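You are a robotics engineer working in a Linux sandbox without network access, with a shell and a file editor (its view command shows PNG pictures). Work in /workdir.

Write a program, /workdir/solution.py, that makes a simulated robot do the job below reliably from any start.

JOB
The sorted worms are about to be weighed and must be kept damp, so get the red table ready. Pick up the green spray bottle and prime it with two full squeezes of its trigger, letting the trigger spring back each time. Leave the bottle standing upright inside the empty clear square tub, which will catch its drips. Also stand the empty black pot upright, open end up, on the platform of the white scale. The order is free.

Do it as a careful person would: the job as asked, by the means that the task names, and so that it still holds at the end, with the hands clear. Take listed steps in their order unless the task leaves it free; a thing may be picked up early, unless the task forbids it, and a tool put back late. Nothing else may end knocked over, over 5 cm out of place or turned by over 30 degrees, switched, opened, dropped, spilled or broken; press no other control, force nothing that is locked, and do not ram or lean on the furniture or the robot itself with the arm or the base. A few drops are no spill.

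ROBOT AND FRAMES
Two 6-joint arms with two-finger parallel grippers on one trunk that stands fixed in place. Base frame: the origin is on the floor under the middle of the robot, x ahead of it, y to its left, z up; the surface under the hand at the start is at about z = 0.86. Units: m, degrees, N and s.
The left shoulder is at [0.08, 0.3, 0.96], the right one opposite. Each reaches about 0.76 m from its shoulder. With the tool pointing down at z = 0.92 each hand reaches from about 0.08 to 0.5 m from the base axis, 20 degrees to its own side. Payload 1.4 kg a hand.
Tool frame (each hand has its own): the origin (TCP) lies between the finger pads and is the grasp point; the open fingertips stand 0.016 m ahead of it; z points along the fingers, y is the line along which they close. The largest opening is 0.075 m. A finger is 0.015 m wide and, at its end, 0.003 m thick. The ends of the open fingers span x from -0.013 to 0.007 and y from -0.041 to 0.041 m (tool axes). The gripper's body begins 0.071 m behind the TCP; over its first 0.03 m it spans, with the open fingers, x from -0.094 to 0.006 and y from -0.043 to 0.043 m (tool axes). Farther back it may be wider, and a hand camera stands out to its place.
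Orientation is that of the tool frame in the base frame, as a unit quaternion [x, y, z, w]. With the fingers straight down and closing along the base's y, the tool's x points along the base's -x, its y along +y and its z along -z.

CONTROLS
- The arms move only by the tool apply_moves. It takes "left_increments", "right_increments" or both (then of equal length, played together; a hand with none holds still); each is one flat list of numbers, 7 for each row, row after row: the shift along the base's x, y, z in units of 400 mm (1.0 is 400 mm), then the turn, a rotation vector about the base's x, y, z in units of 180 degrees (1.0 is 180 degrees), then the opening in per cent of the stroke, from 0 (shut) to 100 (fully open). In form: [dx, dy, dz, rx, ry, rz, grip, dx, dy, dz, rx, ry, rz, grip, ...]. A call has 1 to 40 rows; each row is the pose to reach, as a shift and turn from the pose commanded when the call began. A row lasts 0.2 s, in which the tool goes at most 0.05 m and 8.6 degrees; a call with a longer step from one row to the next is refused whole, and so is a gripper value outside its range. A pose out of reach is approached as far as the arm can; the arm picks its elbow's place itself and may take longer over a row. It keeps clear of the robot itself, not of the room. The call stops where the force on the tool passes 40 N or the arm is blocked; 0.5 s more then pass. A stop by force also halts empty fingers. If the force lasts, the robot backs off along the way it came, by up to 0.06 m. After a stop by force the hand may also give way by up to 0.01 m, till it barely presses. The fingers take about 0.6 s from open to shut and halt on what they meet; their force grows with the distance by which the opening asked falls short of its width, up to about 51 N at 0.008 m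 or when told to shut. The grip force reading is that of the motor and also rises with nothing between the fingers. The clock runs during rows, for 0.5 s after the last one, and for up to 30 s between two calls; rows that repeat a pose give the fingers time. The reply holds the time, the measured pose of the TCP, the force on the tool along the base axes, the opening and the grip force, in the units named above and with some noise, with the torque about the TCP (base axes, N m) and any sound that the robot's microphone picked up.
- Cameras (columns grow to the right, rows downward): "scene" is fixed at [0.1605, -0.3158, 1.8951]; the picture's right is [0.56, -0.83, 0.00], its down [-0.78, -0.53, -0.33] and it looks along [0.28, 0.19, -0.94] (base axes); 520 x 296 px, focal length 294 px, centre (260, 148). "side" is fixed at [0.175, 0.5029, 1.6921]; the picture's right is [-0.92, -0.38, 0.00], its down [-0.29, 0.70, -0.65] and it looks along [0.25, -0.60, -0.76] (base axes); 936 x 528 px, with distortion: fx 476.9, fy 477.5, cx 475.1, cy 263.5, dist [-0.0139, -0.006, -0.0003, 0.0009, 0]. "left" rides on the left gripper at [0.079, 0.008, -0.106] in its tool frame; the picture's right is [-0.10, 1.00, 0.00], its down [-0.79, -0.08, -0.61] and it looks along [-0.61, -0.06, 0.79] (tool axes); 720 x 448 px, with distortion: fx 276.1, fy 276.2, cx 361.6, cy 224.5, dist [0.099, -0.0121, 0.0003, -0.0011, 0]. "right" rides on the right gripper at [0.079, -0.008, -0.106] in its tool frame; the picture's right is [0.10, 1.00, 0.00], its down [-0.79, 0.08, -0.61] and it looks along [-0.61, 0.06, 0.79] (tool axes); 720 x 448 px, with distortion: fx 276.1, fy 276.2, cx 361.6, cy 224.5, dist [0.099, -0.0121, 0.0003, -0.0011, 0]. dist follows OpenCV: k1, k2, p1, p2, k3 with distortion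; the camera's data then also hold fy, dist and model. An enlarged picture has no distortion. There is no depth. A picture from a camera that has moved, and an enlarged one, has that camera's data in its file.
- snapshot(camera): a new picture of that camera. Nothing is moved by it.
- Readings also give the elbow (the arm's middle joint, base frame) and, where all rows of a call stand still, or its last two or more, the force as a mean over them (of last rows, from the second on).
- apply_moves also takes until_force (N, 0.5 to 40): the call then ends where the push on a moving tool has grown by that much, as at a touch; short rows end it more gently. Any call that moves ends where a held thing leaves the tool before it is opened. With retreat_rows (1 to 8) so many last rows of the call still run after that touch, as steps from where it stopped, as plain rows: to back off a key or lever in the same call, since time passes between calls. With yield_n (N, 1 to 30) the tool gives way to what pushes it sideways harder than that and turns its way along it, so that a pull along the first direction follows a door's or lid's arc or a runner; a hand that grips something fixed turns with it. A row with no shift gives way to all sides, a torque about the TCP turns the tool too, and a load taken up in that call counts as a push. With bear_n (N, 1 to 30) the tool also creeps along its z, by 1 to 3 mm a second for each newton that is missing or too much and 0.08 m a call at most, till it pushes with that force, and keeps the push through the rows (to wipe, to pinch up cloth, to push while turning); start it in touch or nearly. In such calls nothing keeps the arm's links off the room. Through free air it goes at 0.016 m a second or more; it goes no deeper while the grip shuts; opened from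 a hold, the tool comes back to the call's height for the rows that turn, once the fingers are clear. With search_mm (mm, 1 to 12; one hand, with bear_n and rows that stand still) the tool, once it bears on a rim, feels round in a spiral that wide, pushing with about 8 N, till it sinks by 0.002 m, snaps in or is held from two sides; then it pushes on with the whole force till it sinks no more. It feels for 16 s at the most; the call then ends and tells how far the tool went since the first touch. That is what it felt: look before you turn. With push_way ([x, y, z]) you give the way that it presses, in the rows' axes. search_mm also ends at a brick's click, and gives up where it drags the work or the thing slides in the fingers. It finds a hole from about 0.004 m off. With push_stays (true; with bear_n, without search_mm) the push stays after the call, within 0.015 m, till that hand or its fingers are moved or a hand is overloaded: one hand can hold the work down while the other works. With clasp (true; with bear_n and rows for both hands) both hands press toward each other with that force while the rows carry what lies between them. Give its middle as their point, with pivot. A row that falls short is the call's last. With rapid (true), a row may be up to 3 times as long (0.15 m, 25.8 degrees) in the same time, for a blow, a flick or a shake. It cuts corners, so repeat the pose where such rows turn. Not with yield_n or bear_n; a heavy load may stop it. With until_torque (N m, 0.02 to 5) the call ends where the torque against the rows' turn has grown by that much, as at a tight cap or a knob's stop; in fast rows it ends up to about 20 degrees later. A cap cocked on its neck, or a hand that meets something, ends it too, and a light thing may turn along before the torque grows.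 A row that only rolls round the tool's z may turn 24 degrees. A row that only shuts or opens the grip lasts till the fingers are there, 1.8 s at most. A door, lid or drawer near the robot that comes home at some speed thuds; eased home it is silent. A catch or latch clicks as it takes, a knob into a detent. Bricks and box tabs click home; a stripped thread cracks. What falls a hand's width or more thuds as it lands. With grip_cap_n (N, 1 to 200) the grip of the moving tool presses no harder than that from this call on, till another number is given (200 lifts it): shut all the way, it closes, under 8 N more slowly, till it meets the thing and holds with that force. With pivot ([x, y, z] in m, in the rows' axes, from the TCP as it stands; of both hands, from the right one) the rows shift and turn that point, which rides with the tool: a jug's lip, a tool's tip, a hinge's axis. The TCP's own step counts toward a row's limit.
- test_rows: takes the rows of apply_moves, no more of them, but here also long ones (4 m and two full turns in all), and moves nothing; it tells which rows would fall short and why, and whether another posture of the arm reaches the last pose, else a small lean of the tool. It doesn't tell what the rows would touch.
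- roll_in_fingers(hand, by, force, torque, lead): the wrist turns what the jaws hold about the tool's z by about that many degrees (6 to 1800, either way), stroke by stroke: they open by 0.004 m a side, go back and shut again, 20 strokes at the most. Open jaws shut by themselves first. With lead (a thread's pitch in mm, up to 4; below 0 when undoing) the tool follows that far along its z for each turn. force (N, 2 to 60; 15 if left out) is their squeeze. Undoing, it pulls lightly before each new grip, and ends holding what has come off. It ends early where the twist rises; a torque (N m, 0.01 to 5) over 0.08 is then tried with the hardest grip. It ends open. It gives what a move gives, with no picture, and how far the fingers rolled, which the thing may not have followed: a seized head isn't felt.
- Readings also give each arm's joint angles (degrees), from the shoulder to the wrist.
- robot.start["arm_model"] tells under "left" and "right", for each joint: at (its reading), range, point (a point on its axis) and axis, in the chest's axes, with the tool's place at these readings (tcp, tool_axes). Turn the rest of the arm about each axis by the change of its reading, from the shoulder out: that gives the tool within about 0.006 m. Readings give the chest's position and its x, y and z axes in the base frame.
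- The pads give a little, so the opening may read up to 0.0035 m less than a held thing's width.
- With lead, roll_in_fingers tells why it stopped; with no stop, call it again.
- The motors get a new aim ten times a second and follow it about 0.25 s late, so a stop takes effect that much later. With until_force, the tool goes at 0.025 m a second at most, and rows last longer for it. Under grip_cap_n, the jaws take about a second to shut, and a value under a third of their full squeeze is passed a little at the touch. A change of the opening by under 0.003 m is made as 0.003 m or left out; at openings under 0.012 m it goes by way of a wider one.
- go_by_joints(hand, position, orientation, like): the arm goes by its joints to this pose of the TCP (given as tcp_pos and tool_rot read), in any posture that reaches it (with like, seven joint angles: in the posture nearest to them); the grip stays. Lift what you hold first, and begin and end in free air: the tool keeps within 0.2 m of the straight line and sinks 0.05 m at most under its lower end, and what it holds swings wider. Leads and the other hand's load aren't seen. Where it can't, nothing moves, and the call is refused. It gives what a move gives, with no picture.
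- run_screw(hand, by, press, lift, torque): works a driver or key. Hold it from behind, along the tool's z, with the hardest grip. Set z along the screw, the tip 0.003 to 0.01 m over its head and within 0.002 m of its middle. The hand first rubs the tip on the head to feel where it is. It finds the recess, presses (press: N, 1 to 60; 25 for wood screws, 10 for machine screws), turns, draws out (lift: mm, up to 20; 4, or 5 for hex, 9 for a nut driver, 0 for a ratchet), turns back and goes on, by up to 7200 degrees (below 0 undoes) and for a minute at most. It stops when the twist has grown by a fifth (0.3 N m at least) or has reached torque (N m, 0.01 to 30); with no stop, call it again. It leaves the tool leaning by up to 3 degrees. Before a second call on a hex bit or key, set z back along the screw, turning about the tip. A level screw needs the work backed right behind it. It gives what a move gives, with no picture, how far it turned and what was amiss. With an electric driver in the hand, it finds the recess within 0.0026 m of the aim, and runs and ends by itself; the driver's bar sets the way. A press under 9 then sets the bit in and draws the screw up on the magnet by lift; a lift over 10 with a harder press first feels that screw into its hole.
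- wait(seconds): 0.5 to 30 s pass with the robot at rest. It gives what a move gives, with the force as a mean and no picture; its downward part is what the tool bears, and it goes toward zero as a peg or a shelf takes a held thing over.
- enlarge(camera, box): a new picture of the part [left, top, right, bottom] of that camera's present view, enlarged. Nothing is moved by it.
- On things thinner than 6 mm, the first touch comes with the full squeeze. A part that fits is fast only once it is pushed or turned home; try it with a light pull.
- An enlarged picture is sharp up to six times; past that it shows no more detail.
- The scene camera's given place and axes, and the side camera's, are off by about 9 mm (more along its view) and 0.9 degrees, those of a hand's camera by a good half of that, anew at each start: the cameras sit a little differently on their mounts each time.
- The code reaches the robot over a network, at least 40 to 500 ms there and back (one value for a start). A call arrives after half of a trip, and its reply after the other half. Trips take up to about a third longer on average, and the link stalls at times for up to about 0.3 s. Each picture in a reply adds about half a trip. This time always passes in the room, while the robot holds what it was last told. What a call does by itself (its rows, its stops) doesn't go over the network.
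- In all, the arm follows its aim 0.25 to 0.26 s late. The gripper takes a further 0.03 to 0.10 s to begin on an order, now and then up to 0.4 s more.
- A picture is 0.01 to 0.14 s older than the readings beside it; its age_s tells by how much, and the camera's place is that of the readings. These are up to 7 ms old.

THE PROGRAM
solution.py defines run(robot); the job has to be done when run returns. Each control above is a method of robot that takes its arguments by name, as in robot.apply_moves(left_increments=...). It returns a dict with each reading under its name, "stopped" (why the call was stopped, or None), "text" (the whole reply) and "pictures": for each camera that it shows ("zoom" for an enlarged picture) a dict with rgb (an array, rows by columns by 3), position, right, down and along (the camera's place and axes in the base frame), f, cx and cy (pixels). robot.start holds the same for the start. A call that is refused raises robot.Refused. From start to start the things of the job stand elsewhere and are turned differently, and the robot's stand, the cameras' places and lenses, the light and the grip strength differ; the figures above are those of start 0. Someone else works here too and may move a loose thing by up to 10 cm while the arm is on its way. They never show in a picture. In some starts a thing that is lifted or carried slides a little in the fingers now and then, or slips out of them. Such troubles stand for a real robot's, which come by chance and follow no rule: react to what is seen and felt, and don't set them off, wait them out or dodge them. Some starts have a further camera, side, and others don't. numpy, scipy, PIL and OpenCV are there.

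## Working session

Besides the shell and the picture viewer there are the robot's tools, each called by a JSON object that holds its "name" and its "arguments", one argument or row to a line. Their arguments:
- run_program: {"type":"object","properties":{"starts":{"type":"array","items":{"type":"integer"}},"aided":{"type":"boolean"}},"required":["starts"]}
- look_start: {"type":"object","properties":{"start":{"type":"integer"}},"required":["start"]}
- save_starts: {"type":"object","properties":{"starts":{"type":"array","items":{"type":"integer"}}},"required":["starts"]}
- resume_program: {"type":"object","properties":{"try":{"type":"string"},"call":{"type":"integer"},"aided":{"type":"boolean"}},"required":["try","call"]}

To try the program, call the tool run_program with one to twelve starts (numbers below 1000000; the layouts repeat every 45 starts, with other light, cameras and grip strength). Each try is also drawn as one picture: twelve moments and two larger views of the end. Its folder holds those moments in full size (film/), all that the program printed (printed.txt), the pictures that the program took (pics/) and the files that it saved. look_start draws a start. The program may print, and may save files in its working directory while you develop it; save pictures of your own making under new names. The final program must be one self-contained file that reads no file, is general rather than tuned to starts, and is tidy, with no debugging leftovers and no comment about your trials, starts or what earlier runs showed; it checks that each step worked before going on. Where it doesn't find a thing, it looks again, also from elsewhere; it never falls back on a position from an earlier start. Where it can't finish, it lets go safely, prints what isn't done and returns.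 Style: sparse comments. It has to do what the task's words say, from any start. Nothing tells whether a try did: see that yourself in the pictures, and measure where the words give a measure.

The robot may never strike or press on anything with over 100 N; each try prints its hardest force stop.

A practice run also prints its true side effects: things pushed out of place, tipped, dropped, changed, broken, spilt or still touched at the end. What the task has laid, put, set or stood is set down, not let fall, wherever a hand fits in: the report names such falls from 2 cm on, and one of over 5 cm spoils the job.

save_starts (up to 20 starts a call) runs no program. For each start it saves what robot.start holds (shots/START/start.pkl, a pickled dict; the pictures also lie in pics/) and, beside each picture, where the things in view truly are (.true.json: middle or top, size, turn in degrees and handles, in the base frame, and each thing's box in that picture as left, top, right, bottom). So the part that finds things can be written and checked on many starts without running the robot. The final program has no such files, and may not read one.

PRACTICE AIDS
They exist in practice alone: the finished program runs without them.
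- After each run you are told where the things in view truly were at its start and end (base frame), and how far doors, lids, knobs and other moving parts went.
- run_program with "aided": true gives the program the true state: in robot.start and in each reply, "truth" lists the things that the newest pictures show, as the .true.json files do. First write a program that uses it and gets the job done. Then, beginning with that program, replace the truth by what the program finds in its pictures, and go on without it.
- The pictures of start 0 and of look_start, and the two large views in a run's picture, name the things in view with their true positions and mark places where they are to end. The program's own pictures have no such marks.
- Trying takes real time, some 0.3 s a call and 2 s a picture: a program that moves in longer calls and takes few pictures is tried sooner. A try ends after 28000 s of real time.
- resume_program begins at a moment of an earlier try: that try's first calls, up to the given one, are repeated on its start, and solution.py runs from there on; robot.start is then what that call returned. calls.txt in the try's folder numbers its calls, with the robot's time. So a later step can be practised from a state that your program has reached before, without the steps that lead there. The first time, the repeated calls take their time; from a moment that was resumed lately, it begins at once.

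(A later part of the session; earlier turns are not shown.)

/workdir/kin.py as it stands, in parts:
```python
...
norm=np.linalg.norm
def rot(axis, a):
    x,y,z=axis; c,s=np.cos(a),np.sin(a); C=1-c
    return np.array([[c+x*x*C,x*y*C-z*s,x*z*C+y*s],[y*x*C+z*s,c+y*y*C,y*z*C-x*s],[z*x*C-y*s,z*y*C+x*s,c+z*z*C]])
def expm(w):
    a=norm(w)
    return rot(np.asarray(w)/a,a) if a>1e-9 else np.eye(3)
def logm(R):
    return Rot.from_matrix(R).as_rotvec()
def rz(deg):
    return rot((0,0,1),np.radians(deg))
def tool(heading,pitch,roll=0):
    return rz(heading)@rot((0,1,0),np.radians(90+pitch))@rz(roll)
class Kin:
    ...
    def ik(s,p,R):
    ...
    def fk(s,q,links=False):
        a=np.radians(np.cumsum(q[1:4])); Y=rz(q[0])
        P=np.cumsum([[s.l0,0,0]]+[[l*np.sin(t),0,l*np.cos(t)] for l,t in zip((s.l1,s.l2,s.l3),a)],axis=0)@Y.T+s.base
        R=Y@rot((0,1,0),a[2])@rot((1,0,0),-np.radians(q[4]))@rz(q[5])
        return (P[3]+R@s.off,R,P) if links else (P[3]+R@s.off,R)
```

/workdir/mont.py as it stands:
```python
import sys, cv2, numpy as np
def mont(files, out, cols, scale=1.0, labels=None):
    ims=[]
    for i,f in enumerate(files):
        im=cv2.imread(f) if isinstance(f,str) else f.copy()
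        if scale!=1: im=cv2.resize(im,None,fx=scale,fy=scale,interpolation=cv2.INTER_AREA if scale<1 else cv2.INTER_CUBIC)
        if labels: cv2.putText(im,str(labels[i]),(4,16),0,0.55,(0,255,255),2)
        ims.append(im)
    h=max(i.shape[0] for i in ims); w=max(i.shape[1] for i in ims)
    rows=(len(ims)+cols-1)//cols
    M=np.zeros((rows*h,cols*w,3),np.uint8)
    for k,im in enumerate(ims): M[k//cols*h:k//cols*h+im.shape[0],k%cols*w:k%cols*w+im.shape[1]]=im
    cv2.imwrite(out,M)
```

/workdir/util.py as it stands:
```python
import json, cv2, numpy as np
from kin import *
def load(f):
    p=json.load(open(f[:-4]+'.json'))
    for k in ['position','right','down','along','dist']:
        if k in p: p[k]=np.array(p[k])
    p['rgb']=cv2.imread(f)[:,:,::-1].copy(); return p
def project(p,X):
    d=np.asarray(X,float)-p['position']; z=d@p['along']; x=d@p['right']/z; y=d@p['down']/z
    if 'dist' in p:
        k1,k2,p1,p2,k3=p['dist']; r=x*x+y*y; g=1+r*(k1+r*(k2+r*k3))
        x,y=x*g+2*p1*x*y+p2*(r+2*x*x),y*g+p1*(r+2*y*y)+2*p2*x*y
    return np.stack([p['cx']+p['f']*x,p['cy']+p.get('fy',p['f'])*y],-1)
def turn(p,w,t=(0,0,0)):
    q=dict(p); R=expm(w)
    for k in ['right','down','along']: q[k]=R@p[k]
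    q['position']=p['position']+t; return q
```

View /workdir/view/a.png

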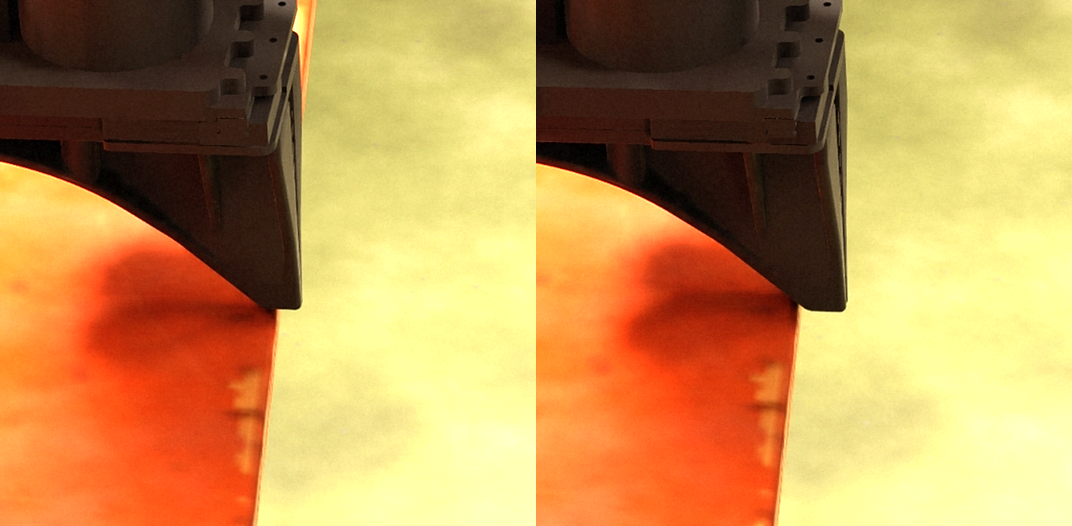

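```bash
cd /workdir
cat > mot.py <<'E'
TABLE=0.86
UP=np.array([0,0,1.0])
def heading(deg):
    return np.array([np.cos(np.radians(deg)),np.sin(np.radians(deg)),0])
def wrap(deg):
    return (deg+180)%360-180
HAND_BALLS=np.array([[-0.044,0,-0.125,0.04],[0.079,0,-0.115,0.022],[0.04,0,-0.115,0.012],[0.01,0,-0.115,0.012]]
    +[[x,y,-0.083,0.03] for x in(-0.018,-0.07) for y in(-0.035,0.035)]
    +[[x,s*y,z,r] for s in(-1,1) for x,y,z,r in((-0.003,0.035,0.005,0.012),(-0.016,0.035,-0.018,0.022),(-0.028,0.035,-0.045,0.033))])
def balls(kin,q):
    p,R,P=kin.fk(q,True)
    links=[P[i]+(P[i+1]-P[i])*t for i,ts in enumerate(((0.2,0.45,0.7),(0,0.25,0.5,0.75),(0,1))) for t in ts]
    motor=P[3]+0.06*rz(q[0])@rot((0,1,0),np.radians(sum(q[1:4])-90))@UP
    return np.vstack([np.column_stack([links+[motor],np.full(10,0.045)]),np.column_stack([p+HAND_BALLS[:,:3]@R.T,HAND_BALLS[:,3]])])
def gap(B,blocks):
    least=(B[:,2]-B[:,3]).min()-TABLE
    for x,y,yaw,hx,hy,r,top in blocks:
        d=np.abs((B[:,:2]-[x,y])@rz(yaw)[:2,:2])-[hx,hy]
        flat=np.maximum(norm(np.maximum(d,0),axis=1)-r,0)
        least=min(least,(np.hypot(flat,np.maximum(B[:,2]-top,0))-B[:,3]).min())
    return least
LOG=[]
class Arm:
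    def __init__(s,robot,hand):
        s.robot=robot; s.hand=hand; s.kin=Kin(robot.start,hand); s.read(robot.start); s.side=1 if hand=='left' else -1
        s.cp,s.cR=s.p.copy(),s.R.copy(); s.grip=100
    def read(s,o):
        h=s.hand; s.last=o
        s.p=np.array(o[h+'_tcp_pos'])
        s.R=Rot.from_quat(o[h+'_tool_rot']).as_matrix(); s.opening=o[h+'_opening']; s.force=np.array(o[h+'_ft_force'])
        s.q=s.kin.ik(s.p,s.R)[0]
    def play(s,poses,grip=None,**kw):
        if grip is not None: s.grip=grip
        for i in range(0,len(poses),40):
            part=poses[i:i+40]; rows=[]; q0=s.q
            for p,R in part: rows+=[*((p-s.cp)/0.4),*(logm(R@s.cR.T)/np.pi),s.grip]
            o=s.robot.apply_moves(**{s.hand+'_increments':[float(v) for v in rows]},**kw)
            way=[(s.cp,s.cR)]+part; s.read(o); s.cp,s.cR=part[-1]
            LOG.append(dict(hand=s.hand,q0=q0,q=s.q,cmd=np.array([s.kin.ik(*w)[0] for w in way]),text=o['text'],force=s.force))
            if 'out of reach' in o['text']: print([l for l in o['text'].split('\n') if 'reach' in l])
            if o['stopped']:
                print('STOP',o['stopped'][:90])
                s.cp,s.cR=min(way,key=lambda w:norm(w[0]-s.p)+0.1*norm(logm(w[1]@s.R.T))); break
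        return o
    def line(s,p,R=None,step=0.03,turn=6,hold=0,**kw):
        R=s.cR if R is None else R; p=np.array(p,float); w=logm(R@s.cR.T)
        n=max(1,int(np.ceil(max(norm(p-s.cp)/step,np.degrees(norm(w))/turn))))
        poses=[(s.cp+(p-s.cp)*t,expm(w*t)@s.cR) for t in np.arange(1,n+1)/n]
        return s.play(poses+poses[-1:]*hold,**kw)
    def sweep(s,qs,step=0.035):
        out=[]
        for q0,q1 in zip(qs,qs[1:]):
            P=[s.kin.fk(q0+(q1-q0)*t) for t in np.linspace(0,1,9)]
            n=int(np.ceil(8*max(max(norm(a[0]-b[0])/step,norm(logm(a[1]@b[1].T))/(3.5*step)) for a,b in zip(P,P[1:]))+1e-6))
            out+=[q0+(q1-q0)*t for t in np.arange(1,n+1)/n]
        return out
    def raised(s,p,R,z):
        for lean in range(0,80,5):
            y=np.cross(UP,(p-s.kin.base)); y/=norm(y)
            q,room=s.kin.ik(np.array([p[0],p[1],max(z,p[2])]),rot(y,-np.radians(lean))@R)
            if room>2: return q
    def travel(s,p,R,blocks,**kw):
        q0=s.kin.ik(s.cp,s.cR)[0]; q1,room=s.kin.ik(np.array(p),R)
        if room<0: print('unreachable',room); return False
        need=min(0.03,gap(balls(s.kin,q0),blocks)-0.003,gap(balls(s.kin,q1),blocks)-0.003); best=None
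        for z in (0,1.05,1.1,1.15,1.2,1.25):
            via=[q for q in (s.raised(s.cp,s.cR,z),s.raised(p,R,z)) if q is not None] if z else []
            path=s.sweep([q0]+via+[q1]); g=min(gap(balls(s.kin,q),blocks) for q in path)
            if best is None or g>best[0]: best=g,path,z
            if g>=need: break
        if best[0]<0: print('blocked',best[0]); return False
        s.play([s.kin.fk(q) for q in best[1]],**kw); return True
    def rise(s):
        q=s.kin.ik(s.cp,s.cR)[0]
        qs=[q]+[s.raised(s.cp,s.cR,z) for z in (0.94,1.0,1.06,1.12) if z>s.cp[2]]
        s.play([s.kin.fk(q) for q in s.sweep(qs+[s.kin.ik(*s.home())[0]])])
    def home(s):
        h=70*s.side
        return s.kin.base+0.32*heading(h)+0.16*UP,tool(h,30)
def cam_in_tool(start,hand):
    p=start['pictures'][hand]; R=Rot.from_quat(start[hand+'_tool_rot']).as_matrix()
    return R.T@(p['position']-start[hand+'_tcp_pos']), R.T@np.column_stack([p['right'],p['down'],p['along']])
def proj(p, X):
    d=np.asarray(X)-p['position']
    z=d@p['along']
    return np.array([p['cx']+p['f']*(d@p['right'])/z, p['cy']+p['f']*(d@p['down'])/z]), z
def zoom(robot,cam,p,X,r):
    u,z=proj(p,X); h=r*p['f']/z; H,W=p['rgb'].shape[:2]
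    try: return robot.enlarge(camera=cam,box=[int(max(0,u[0]-h)),int(max(0,u[1]-h)),int(min(W,u[0]+h)),int(min(H,u[1]+h))])['pictures']['zoom']
    except robot.Refused as e: print(e)
E
cat > e3.py <<'E'
import pickle
def run(robot):
    np.set_printoptions(precision=3,suppress=True,linewidth=200)
    s=robot.start
    T={t['name']:t for t in s['truth']}
    R=Arm(robot,'right'); L=Arm(robot,'left')
    R.rise(); L.rise()
    D={'truth':T,'start':{k:v for k,v in s.items() if k!='pictures'},'cams':{h:cam_in_tool(s,h) for h in('left','right')},'pics':[]}
    def keep(tag,p,arm=None):
        if p is None: return
        D['pics'].append(dict(tag=tag,meta={k:v for k,v in p.items() if k!='rgb'},pose={a.hand:(a.p,a.R,a.q,a.opening) for a in(L,R)}))
    def snap(c):
        o=robot.snapshot(camera=c)
        for t in o.get('truth',[]): T[t['name']]=t
        return o['pictures'][c]
    for c in ('scene','side'):
        if c not in s['pictures']: continue
        p=snap(c); keep(c,p)
        for n,r in (('water mister',0.16),('black pot',0.15),('scale platform',0.19),('clear weighing tub',0.17)):
            if n in T: keep(c+':'+n,zoom(robot,c,p,T[n].get('centre',T[n].get('top')),r))
    b=T['water mister']; neck=np.array(b['centre'])+0.01*heading(b['yaw']); neck[2]=TABLE
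    pot=np.array(T['black pot']['centre']); pot[2]=TABLE
    tub=T['clear weighing tub']; sc=T['scale platform']
    blocks=[(*neck[:2],0,0,0,0.06,1.085),(*pot[:2],0,0,0,0.067,1.013),(*tub['centre'][:2],tub['yaw'],0.062,0.062,0.03,0.938),(*sc['top'][:2],sc['yaw'],0.105,0.12,0,0.89)]
    d=neck-R.kin.base; rad=np.degrees(np.arctan2(d[1],d[0])); al=wrap(b['yaw']+180-rad)
    rng=np.random.default_rng(int(abs(b['yaw'])*7+s['pictures']['scene']['f']*10))
    def tryview(arm,tag,cands):
        for p,Rm in cands:
            q,room=arm.kin.ik(p,Rm)
            if room>3 and gap(balls(arm.kin,q),blocks)>0.018 and arm.travel(p,Rm,blocks):
                keep(tag,snap(arm.hand)); return
        print('no view',tag)
    hs=sorted(range(-60,61,5),key=lambda h:min(abs(wrap(al-h)),abs(wrap(al-h+180))))
    tryview(R,'head',[(neck+0.225*UP-0.10*tool(rad+h,20)[:,2],tool(rad+h,20)) for h in hs])
    hs=sorted(range(-60,61,5),key=lambda h:abs(abs(wrap(al-h))-90))
    tryview(R,'neck',[(neck+z*UP-0.10*tool(rad+h,0)[:,2],tool(rad+h,0)) for z in (0.145,0.17,0.2) for h in hs])
    R.travel(*R.home(),blocks)
    d=pot-L.kin.base; rad=np.degrees(np.arctan2(d[1],d[0]))
    for pitch in (30,):
        sd=rng.choice([-1,1])
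        tryview(L,'pot',[(pot+0.22*UP+sd*0.06*heading(rad+90)-bk*heading(rad),tool(rad,pitch)) for bk in (0.05,0.02,0)])
    D['log']=LOG
    pickle.dump(D,open('data.pkl','wb'))
E
cat kin.py mot.py e3.py > solution.py
```

```text
(no output)
```

{"name": "run_program", "arguments": {
  "starts": [0,1,4],
  "aided": true
}}

```text
start 0: the program ran to its end; ended at 35 s after 19 calls; force stops 0; side effects: none; picture: runs/009_start0/film.png
truly, at the start (base frame, m): water mister middle [0.727, -0.163, 0.972], turned -95.0 degrees; water mister trigger middle [0.73, -0.132, 1.04], turned to -0.0 degrees (shut 0.0, open 20.0); weigh tub top [0.421, -0.44, 0.864], turned -55.0 degrees; black pot middle [0.512, 0.267, 0.936], turned -154.0 degrees; scale platform top [0.487, 0.019, 0.889], turned -61.0 degrees; clear weighing tub middle [0.421, -0.44, 0.899], turned -55.0 degrees; tare key middle [0.446, -0.097, 0.882], slid to -0.0 (shut 0.0, open 0.002); scale power key middle [0.367, 0.044, 0.882], slid to -0.0 (shut 0.0, open 0.002); scale middle [0.466, 0.007, 0.875], turned -61.0 degrees
truly, at the end (base frame, m): water mister middle [0.727, -0.163, 0.972], turned -95.0 degrees; water mister trigger middle [0.73, -0.132, 1.04], turned to -0.0 degrees (shut 0.0, open 20.0); weigh tub top [0.421, -0.44, 0.864], turned -55.0 degrees; black pot middle [0.512, 0.267, 0.936], turned -154.0 degrees; scale platform top [0.487, 0.019, 0.889], turned -61.0 degrees; scale power key middle [0.367, 0.044, 0.882], slid to -0.0 (shut 0.0, open 0.002); scale middle [0.466, 0.007, 0.875], turned -61.0 degrees; tare key middle [0.446, -0.097, 0.882], slid to -0.0 (shut 0.0, open 0.002); clear weighing tub middle [0.421, -0.44, 0.899], turned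 -55.0 degrees
truly, parts that move: water mister trigger turns from 0 (shut) to 20 (open) degrees: -0 at the start, -0 to -0 on the way, -0 at the end; tare key slides from 0 (shut) to 2 (open) mm: -0 at the start, -0 to -0 on the way, -0 at the end; scale power key slides from 0 (shut) to 2 (open) mm: -0 at the start, -0 to -0 on the way, -0 at the end; small lamp turns from -30 (shut) to 30 (open) degrees: 0 at the start, 0 to 0 on the way, 0 at the end; big lamp turns from -30 (shut) to 30 (open) degrees: -0 at the start, -0 to -0 on the way, -0 at the end; small lamp knob turns from 0 (shut) to 90 (open) degrees: 90 at the start, 90 to 90 on the way, 90 at the end

start 1: the program ran to its end; ended at 36 s after 17 calls; force stops 0; side effects: none; picture: runs/009_start1/film.png
truly, at the start (base frame, m): water mister middle [0.824, -0.174, 0.972], turned -100.0 degrees; water mister trigger middle [0.83, -0.143, 1.04], turned to -0.0 degrees (shut 0.0, open 20.0); weigh tub top [0.535, -0.436, 0.864], turned 11.0 degrees; black pot middle [0.481, 0.341, 0.936], turned -45.0 degrees; scale platform top [0.713, 0.089, 0.889], turned 105.0 degrees; clear weighing tub middle [0.535, -0.436, 0.899], turned 11.0 degrees
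truly, at the end (base frame, m): water mister middle [0.824, -0.174, 0.972], turned -100.0 degrees; water mister trigger middle [0.83, -0.143, 1.04], turned to -0.0 degrees (shut 0.0, open 20.0); weigh tub top [0.535, -0.436, 0.864], turned 11.0 degrees; black pot middle [0.481, 0.341, 0.936], turned -45.0 degrees; scale platform top [0.713, 0.089, 0.889], turned 105.0 degrees; scale middle [0.736, 0.095, 0.875], turned 105.0 degrees; tare key middle [0.782, 0.19, 0.882], slid to -0.0 (shut 0.0, open 0.002)
truly, parts that move: water mister trigger turns from 0 (shut) to 20 (open) degrees: -0 at the start, -0 to -0 on the way, -0 at the end; scale power key slides from 0 (shut) to 2 (open) mm: -0 at the start, -0 to -0 on the way, -0 at the end; tare key slides from 0 (shut) to 2 (open) mm: -0 at the start, -0 to -0 on the way, -0 at the end
no view head

start 4: the program ran to its end; ended at 36 s after 19 calls; force stops 0; side effects: none; picture: runs/009_start4/film.png
truly, at the start (base frame, m): water mister middle [0.624, -0.137, 0.972], turned 107.0 degrees; water mister trigger middle [0.633, -0.167, 1.04], turned to -0.0 degrees (shut 0.0, open 20.0); weigh tub top [0.571, -0.307, 0.864], turned 86.0 degrees; black pot middle [0.458, 0.278, 0.936], turned -85.0 degrees; scale platform top [0.698, 0.123, 0.889], turned -1.0 degrees; clear weighing tub middle [0.571, -0.307, 0.899], turned 86.0 degrees; scale power key middle [0.615, 0.033, 0.882], slid to -0.0 (shut 0.0, open 0.002); scale middle [0.698, 0.1, 0.875], turned -1.0 degrees
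truly, at the end (base frame, m): water mister middle [0.624, -0.137, 0.972], turned 107.0 degrees; water mister trigger middle [0.633, -0.167, 1.04], turned to -0.0 degrees (shut 0.0, open 20.0); weigh tub top [0.571, -0.307, 0.864], turned 86.0 degrees; black pot middle [0.461, 0.277, 0.936], turned -84.0 degrees; scale platform top [0.698, 0.123, 0.889], turned -1.0 degrees; scale power key middle [0.615, 0.033, 0.882], slid to -0.0 (shut 0.0, open 0.002); scale middle [0.698, 0.1, 0.875], turned -1.0 degrees
truly, parts that move: water mister trigger turns from 0 (shut) to 20 (open) degrees: -0 at the start, -0 to -0 on the way, -0 at the end; scale power key slides from 0 (shut) to 2 (open) mm: -0 at the start, -0 to -0 on the way, -0 at the end; small lamp turns from -30 (shut) to 30 (open) degrees: 0 at the start, 0 to 0 on the way, 0 at the end; tare key slides from 0 (shut) to 2 (open) mm: -0 at the start, -0 to -0 on the way, -0 at the end; small lamp knob turns from 0 (shut) to 90 (open) degrees: 90 at the start, 90 to 90 on the way, 90 at the end
```

```bash
cd /workdir; ls runs/009_start0 runs/009_start0/pics | grep -v json | tr '\n' ' '; cat > data.py <<'E'
from util import *
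import pickle,glob
def dataset(pat):
    for d in sorted(glob.glob(f'runs/{pat}')):
        try: D=pickle.load(open(d+'/data.pkl','rb'))
        except FileNotFoundError: continue
        fs=[f for f in sorted(glob.glob(d+'/pics/*.png')) if not f.split('/')[-1].startswith('000')]
        assert len(fs)==len(D['pics']),(d,len(fs),len(D['pics']))
        D['by']={}
        for f,p in zip(fs,D['pics']): p['file']=f; D['by'][p['tag']]=p
        D['name']=d.split('start')[-1]
        yield D
def pic(D,tag):
    p=D['by'].get(tag)
    if p: return dict(p['meta'],rgb=cv2.imread(p['file'])[:,:,::-1].copy())
E
python3 -c "
from data import *
from mont import *
np.set_printoptions(precision=2,suppress=True,linewidth=200)
ims=[]
for D in dataset('009*'):
    for t in ['head','neck','pot']:
        p=pic(D,t); ims.append(cv2.rotate(p['rgb'][:,:,::-1],cv2.ROTATE_180) if p else np.zeros((448,720,3),np.uint8))
    for l in D['log']:
        c=l['cmd']; print(l['hand'][0],'lag',c[-1]-l['q'],'dir',c[-1]-c[-3],'F',l['force'])
mont(ims,'view/a.png',3,0.8)
"
```

```text
runs/009_start0: calls.txt data.pkl film film.png pics printed.txt solution.py  runs/009_start0/pics: 000_left.png 000_right.png 000_scene.png 000_side.png 004_scene.png 005_zoom.png 006_zoom.png 007_zoom.png 008_zoom.png 009_side.png 010_zoom.png 011_zoom.png 012_zoom.png 013_zoom.png 016_right.png 018_right.png 022_left.png r lag [-0.26 -0.77  1.01 -0.58  0.05  0.04] dir [-8.76 -6.32  7.97 -4.65 -0.04  0.02] F [ 2.4 -2.5  4.5]
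l lag [-0.16 -0.02  0.38 -0.87  0.28 -0.46] dir [11.68 -2.89  5.08 -8.   -0.09 -0.05] F [2.7 2.6 4. ]
r lag [ 0.11  1.54 -2.31  1.57  0.59 -0.26] dir [ 5.68  6.62 -7.34  0.7   4.04 -1.96] F [ 5.2 -0.8  3.5]
r lag [-0.05  0.74  0.18 -0.3  -0.01  0.15] dir [  0.     4.18   8.11 -12.29   0.     0.  ] F [ 2.1 -0.4  3.2]
r lag [ 0.02 -0.08  0.09  0.19  0.11  0.14] dir [-3.47 -1.83  0.5   2.48  0.93  0.  ] F [ 0.1  0.6 -1.5]
l lag [-0.4   0.29 -0.43 -0.69  0.58 -0.29] dir [-10.14   2.06  -0.26  -1.74   1.22  -0.72] F [-2.   3.3 -3. ]
r lag [ 0.11 -0.04  0.71 -1.03 -0.69  0.46] dir [-11.72  -2.89   5.08  -7.96   0.06   0.02] F [ 2.1 -0.7  3.1]
l lag [-0.64 -0.12  0.17 -0.34  0.5  -0.62] dir [11.72 -2.93  5.16 -8.19 -0.08 -0.03] F [2.  2.5 5.2]
r lag [ 0.23  0.69  0.44 -0.53 -0.43 -0.16] dir [  0.     3.14   9.15 -12.29   0.     0.  ] F [ 0.2 -0.3  3.1]
r lag [-0.25 -0.59  0.73  0.2   0.2   0.13] dir [-2.95 -2.39  1.68  1.71  1.    0.  ] F [-0.6 -0.8  3.2]
l lag [ 0.02  0.56  0.01 -0.47  0.34 -0.34] dir [-11.12   1.58   0.37  -1.85   1.66  -0.97] F [2.6 0.7 4.7]
r lag [ 0.25  0.06  0.2  -0.52 -0.22  0.51] dir [-11.6   -2.9    5.09  -8.03  -0.07   0.06] F [ 1.7 -0.4  2.1]
l lag [-0.03 -0.56  0.71 -0.61  0.6   0.33] dir [11.49 -2.44  4.31 -6.83  0.08  1.52] F [ 1.8 -0.6  0.6]
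r lag [ 0.02  1.62 -2.34  1.48  0.55 -0.57] dir [ 6.15  6.94 -7.96  2.96  6.06 -4.5 ] F [-9.1  2.9 -4.9]
r lag [ 0.02  0.59  0.56 -1.06 -0.11  0.42] dir [  0.     5.73   8.79 -14.53   0.    -0.  ] F [0.2 0.2 2.9]
r lag [-0.89 -0.21 -0.44  0.1   0.88 -0.51] dir [-3.96 -1.14 -0.59  3.1  -0.    0.  ] F [ 2.4  0.9 -2.8]
l lag [-0.33  0.82 -0.2  -0.25  0.32 -0.06] dir [-11.73   0.87   0.74  -1.5    1.69  -0.99] F [0.5 0.4 0.8]
```

View /workdir/view/a.png

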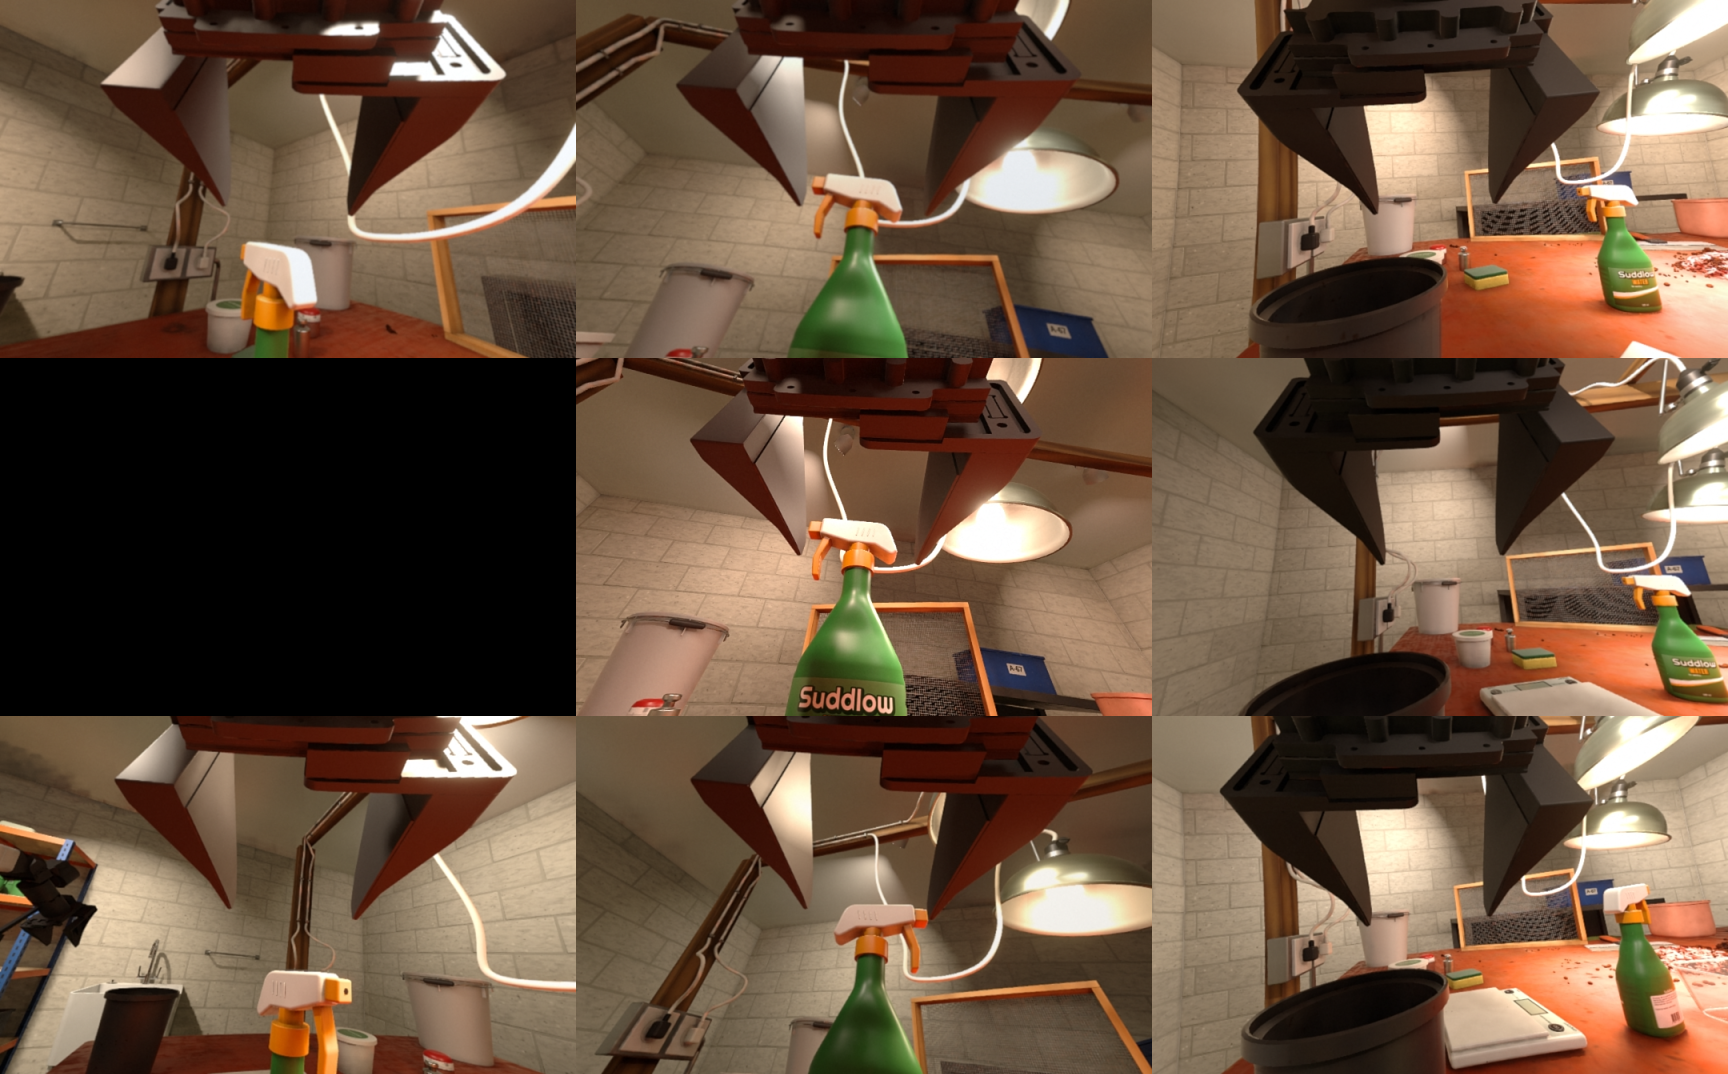

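```bash
cd /workdir; cat > t.py <<'E'
from data import *
from mont import *
def rect(p,o,yaw,z,r=0.13,px=0.0006):
    u,v=np.meshgrid(np.arange(-r,r,px),np.arange(r,-r,-px))
    R=rz(yaw); m=project(p,np.array([o[0],o[1],z])+u[...,None]*R[:,0]+v[...,None]*R[:,1]).astype(np.float32)
    im=cv2.remap(p['rgb'][:,:,::-1].copy(),m[...,0],m[...,1],cv2.INTER_CUBIC)
    for k in np.arange(-0.12,0.121,0.02):
        a=int((k+r)/px)
        for b in np.arange(-0.12,0.121,0.02): cv2.circle(im,(a,int((b+r)/px)),1,(255,255,0),-1)
    return im
ims=[]
for D in dataset('009_start[01]'):
    T=D['truth']
    for c in ['scene','side']:
        if (D['name'],c) in [('1','side')]: continue
        t=T['scale platform']; ims.append(rect(pic(D,c+':scale platform'),t['top'],t['yaw'],0.889))
        t=T['clear weighing tub']; ims.append(rect(pic(D,c+':clear weighing tub'),t['centre'],t['yaw'],0.938))
        p=pic(D,c+':black pot'); im=cv2.convertScaleAbs(p['rgb'][:,:,::-1],alpha=2); h,w=im.shape[:2]; ims.append(cv2.resize(im[:,(w-h)//2:(w+h)//2],(434,434)))
        p=pic(D,c+':water mister'); im=p['rgb'][:,:,::-1]; h,w=im.shape[:2]; ims.append(cv2.resize(im[:,(w-h)//2:(w+h)//2],(434,434)))
mont(ims,'view/a.png',4)
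E
python3 t.py
```

```text
(no output)
```

View /workdir/view/a.png

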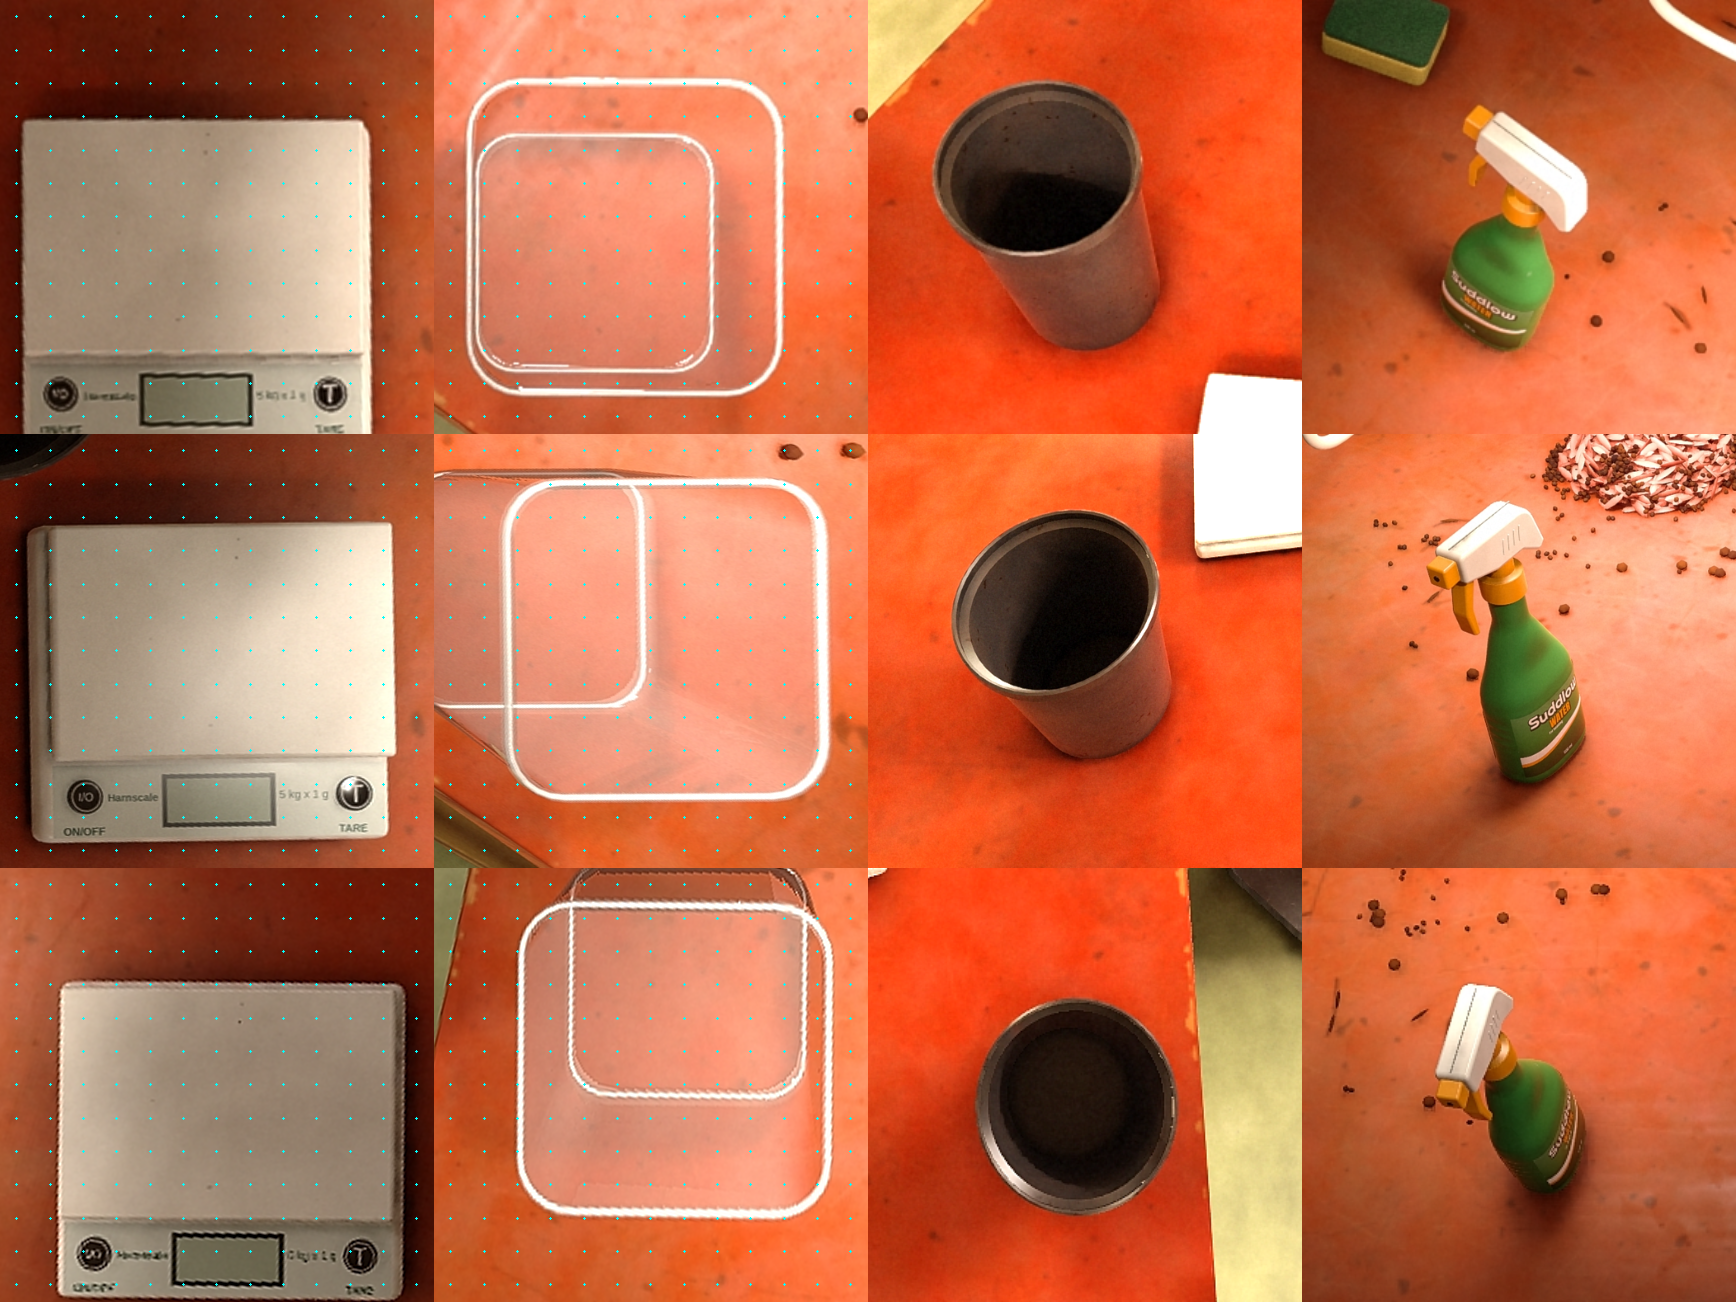

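```bash
cd /workdir; python3 - <<'E'
t=open('mot.py').read()
t=t.replace("qs=[q]+[s.raised(s.cp,s.cR,z) for z in (0.94,1.0,1.06,1.12) if z>s.cp[2]]","back=-heading(q[0])\n        qs=[q]+[s.raised(s.cp+back*0.25*(z-s.cp[2]),s.cR,z) for z in (0.94,1.0,1.06,1.12) if z>s.cp[2]]")
open('mot.py','w').write(t)
t=open('e3.py').read()
t=t.replace("neck+0.225*UP-0.10*tool(rad+h,20)[:,2],tool(rad+h,20)) for h in hs]","neck+0.21*UP-0.11*heading(rad+h),tool(rad+h,pt)) for pt in (25,15) for h in hs]")
t=t.replace("for pitch in (30,):","for pitch in (rng.choice([20,35,45]),):").replace("pot+0.22*UP+sd*0.06*heading(rad+90)-bk*heading(rad),tool(rad,pitch)) for bk in (0.05,0.02,0)]","pot+0.195*UP+sd*0.06*heading(rad+90)-bk*heading(rad),tool(rad,pitch)) for bk in (0.09,0.06,0.03,0)]")
open('e3.py','w').write(t)
E
cat kin.py mot.py e3.py > solution.py; cat > t.py <<'E'
from util import *
from mont import *
import pickle
exec(open('mot.py').read())
np.set_printoptions(precision=4,suppress=True,linewidth=200)
ims=[]
for s in [0,1,2,3,4,6,7,8,9]:
    d=pickle.load(open(f'shots/{s}/start.pkl','rb'))
    c,C=cam_in_tool(d,'right'); p=d['pictures']['right']
    print(s,c,C[:,2],C[:,0],p['f'],p['cx'],p['cy'],p['dist'],p['rgb'].shape)
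E
python3 t.py
```

```text
0 [ 0.0798 -0.0077 -0.1064] [-0.608   0.0593  0.7918] [0.0977 0.9952 0.0005] 276.1 361.6 224.5 [ 0.099  -0.0121  0.0003 -0.0011  0.    ] (448, 720, 3)
1 [ 0.0792 -0.008  -0.106 ] [-0.6084  0.0616  0.7912] [0.1019 0.9949 0.0009] 276.1 361.6 224.5 [ 0.099  -0.0121  0.0003 -0.0011  0.    ] (448, 720, 3)
2 [ 0.0795 -0.0083 -0.106 ] [-0.6083  0.0592  0.7915] [0.0977 0.9952 0.0008] 276.1 361.6 224.5 [ 0.099  -0.0121  0.0003 -0.0011  0.    ] (448, 720, 3)
3 [ 0.0795 -0.0079 -0.1064] [-0.6079  0.061   0.7917] [ 0.0981  0.9953 -0.0013] 276.1 361.6 224.5 [ 0.099  -0.0121  0.0003 -0.0011  0.    ] (448, 720, 3)
4 [ 0.0794 -0.0082 -0.1062] [-0.6102  0.0591  0.79  ] [0.0981 0.9952 0.0014] 276.1 361.6 224.5 [ 0.099  -0.0121  0.0003 -0.0011  0.    ] (448, 720, 3)
6 [ 0.0792 -0.0078 -0.1062] [-0.6096  0.0583  0.7905] [0.0956 0.9954 0.0004] 276.1 361.6 224.5 [ 0.099  -0.0121  0.0003 -0.0011  0.    ] (448, 720, 3)
7 [ 0.0792 -0.0075 -0.1063] [-0.6084  0.0587  0.7915] [ 0.096   0.9954 -0.0001] 276.1 361.6 224.5 [ 0.099  -0.0121  0.0003 -0.0011  0.    ] (448, 720, 3)
8 [ 0.0793 -0.008  -0.1056] [-0.6085  0.0586  0.7914] [0.0983 0.9952 0.0017] 276.1 361.6 224.5 [ 0.099  -0.0121  0.0003 -0.0011  0.    ] (448, 720, 3)
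9 [ 0.0797 -0.0075 -0.1062] [-0.6108  0.0582  0.7897] [0.0965 0.9953 0.0013] 276.1 361.6 224.5 [ 0.099  -0.0121  0.0003 -0.0011  0.    ] (448, 720, 3)
```

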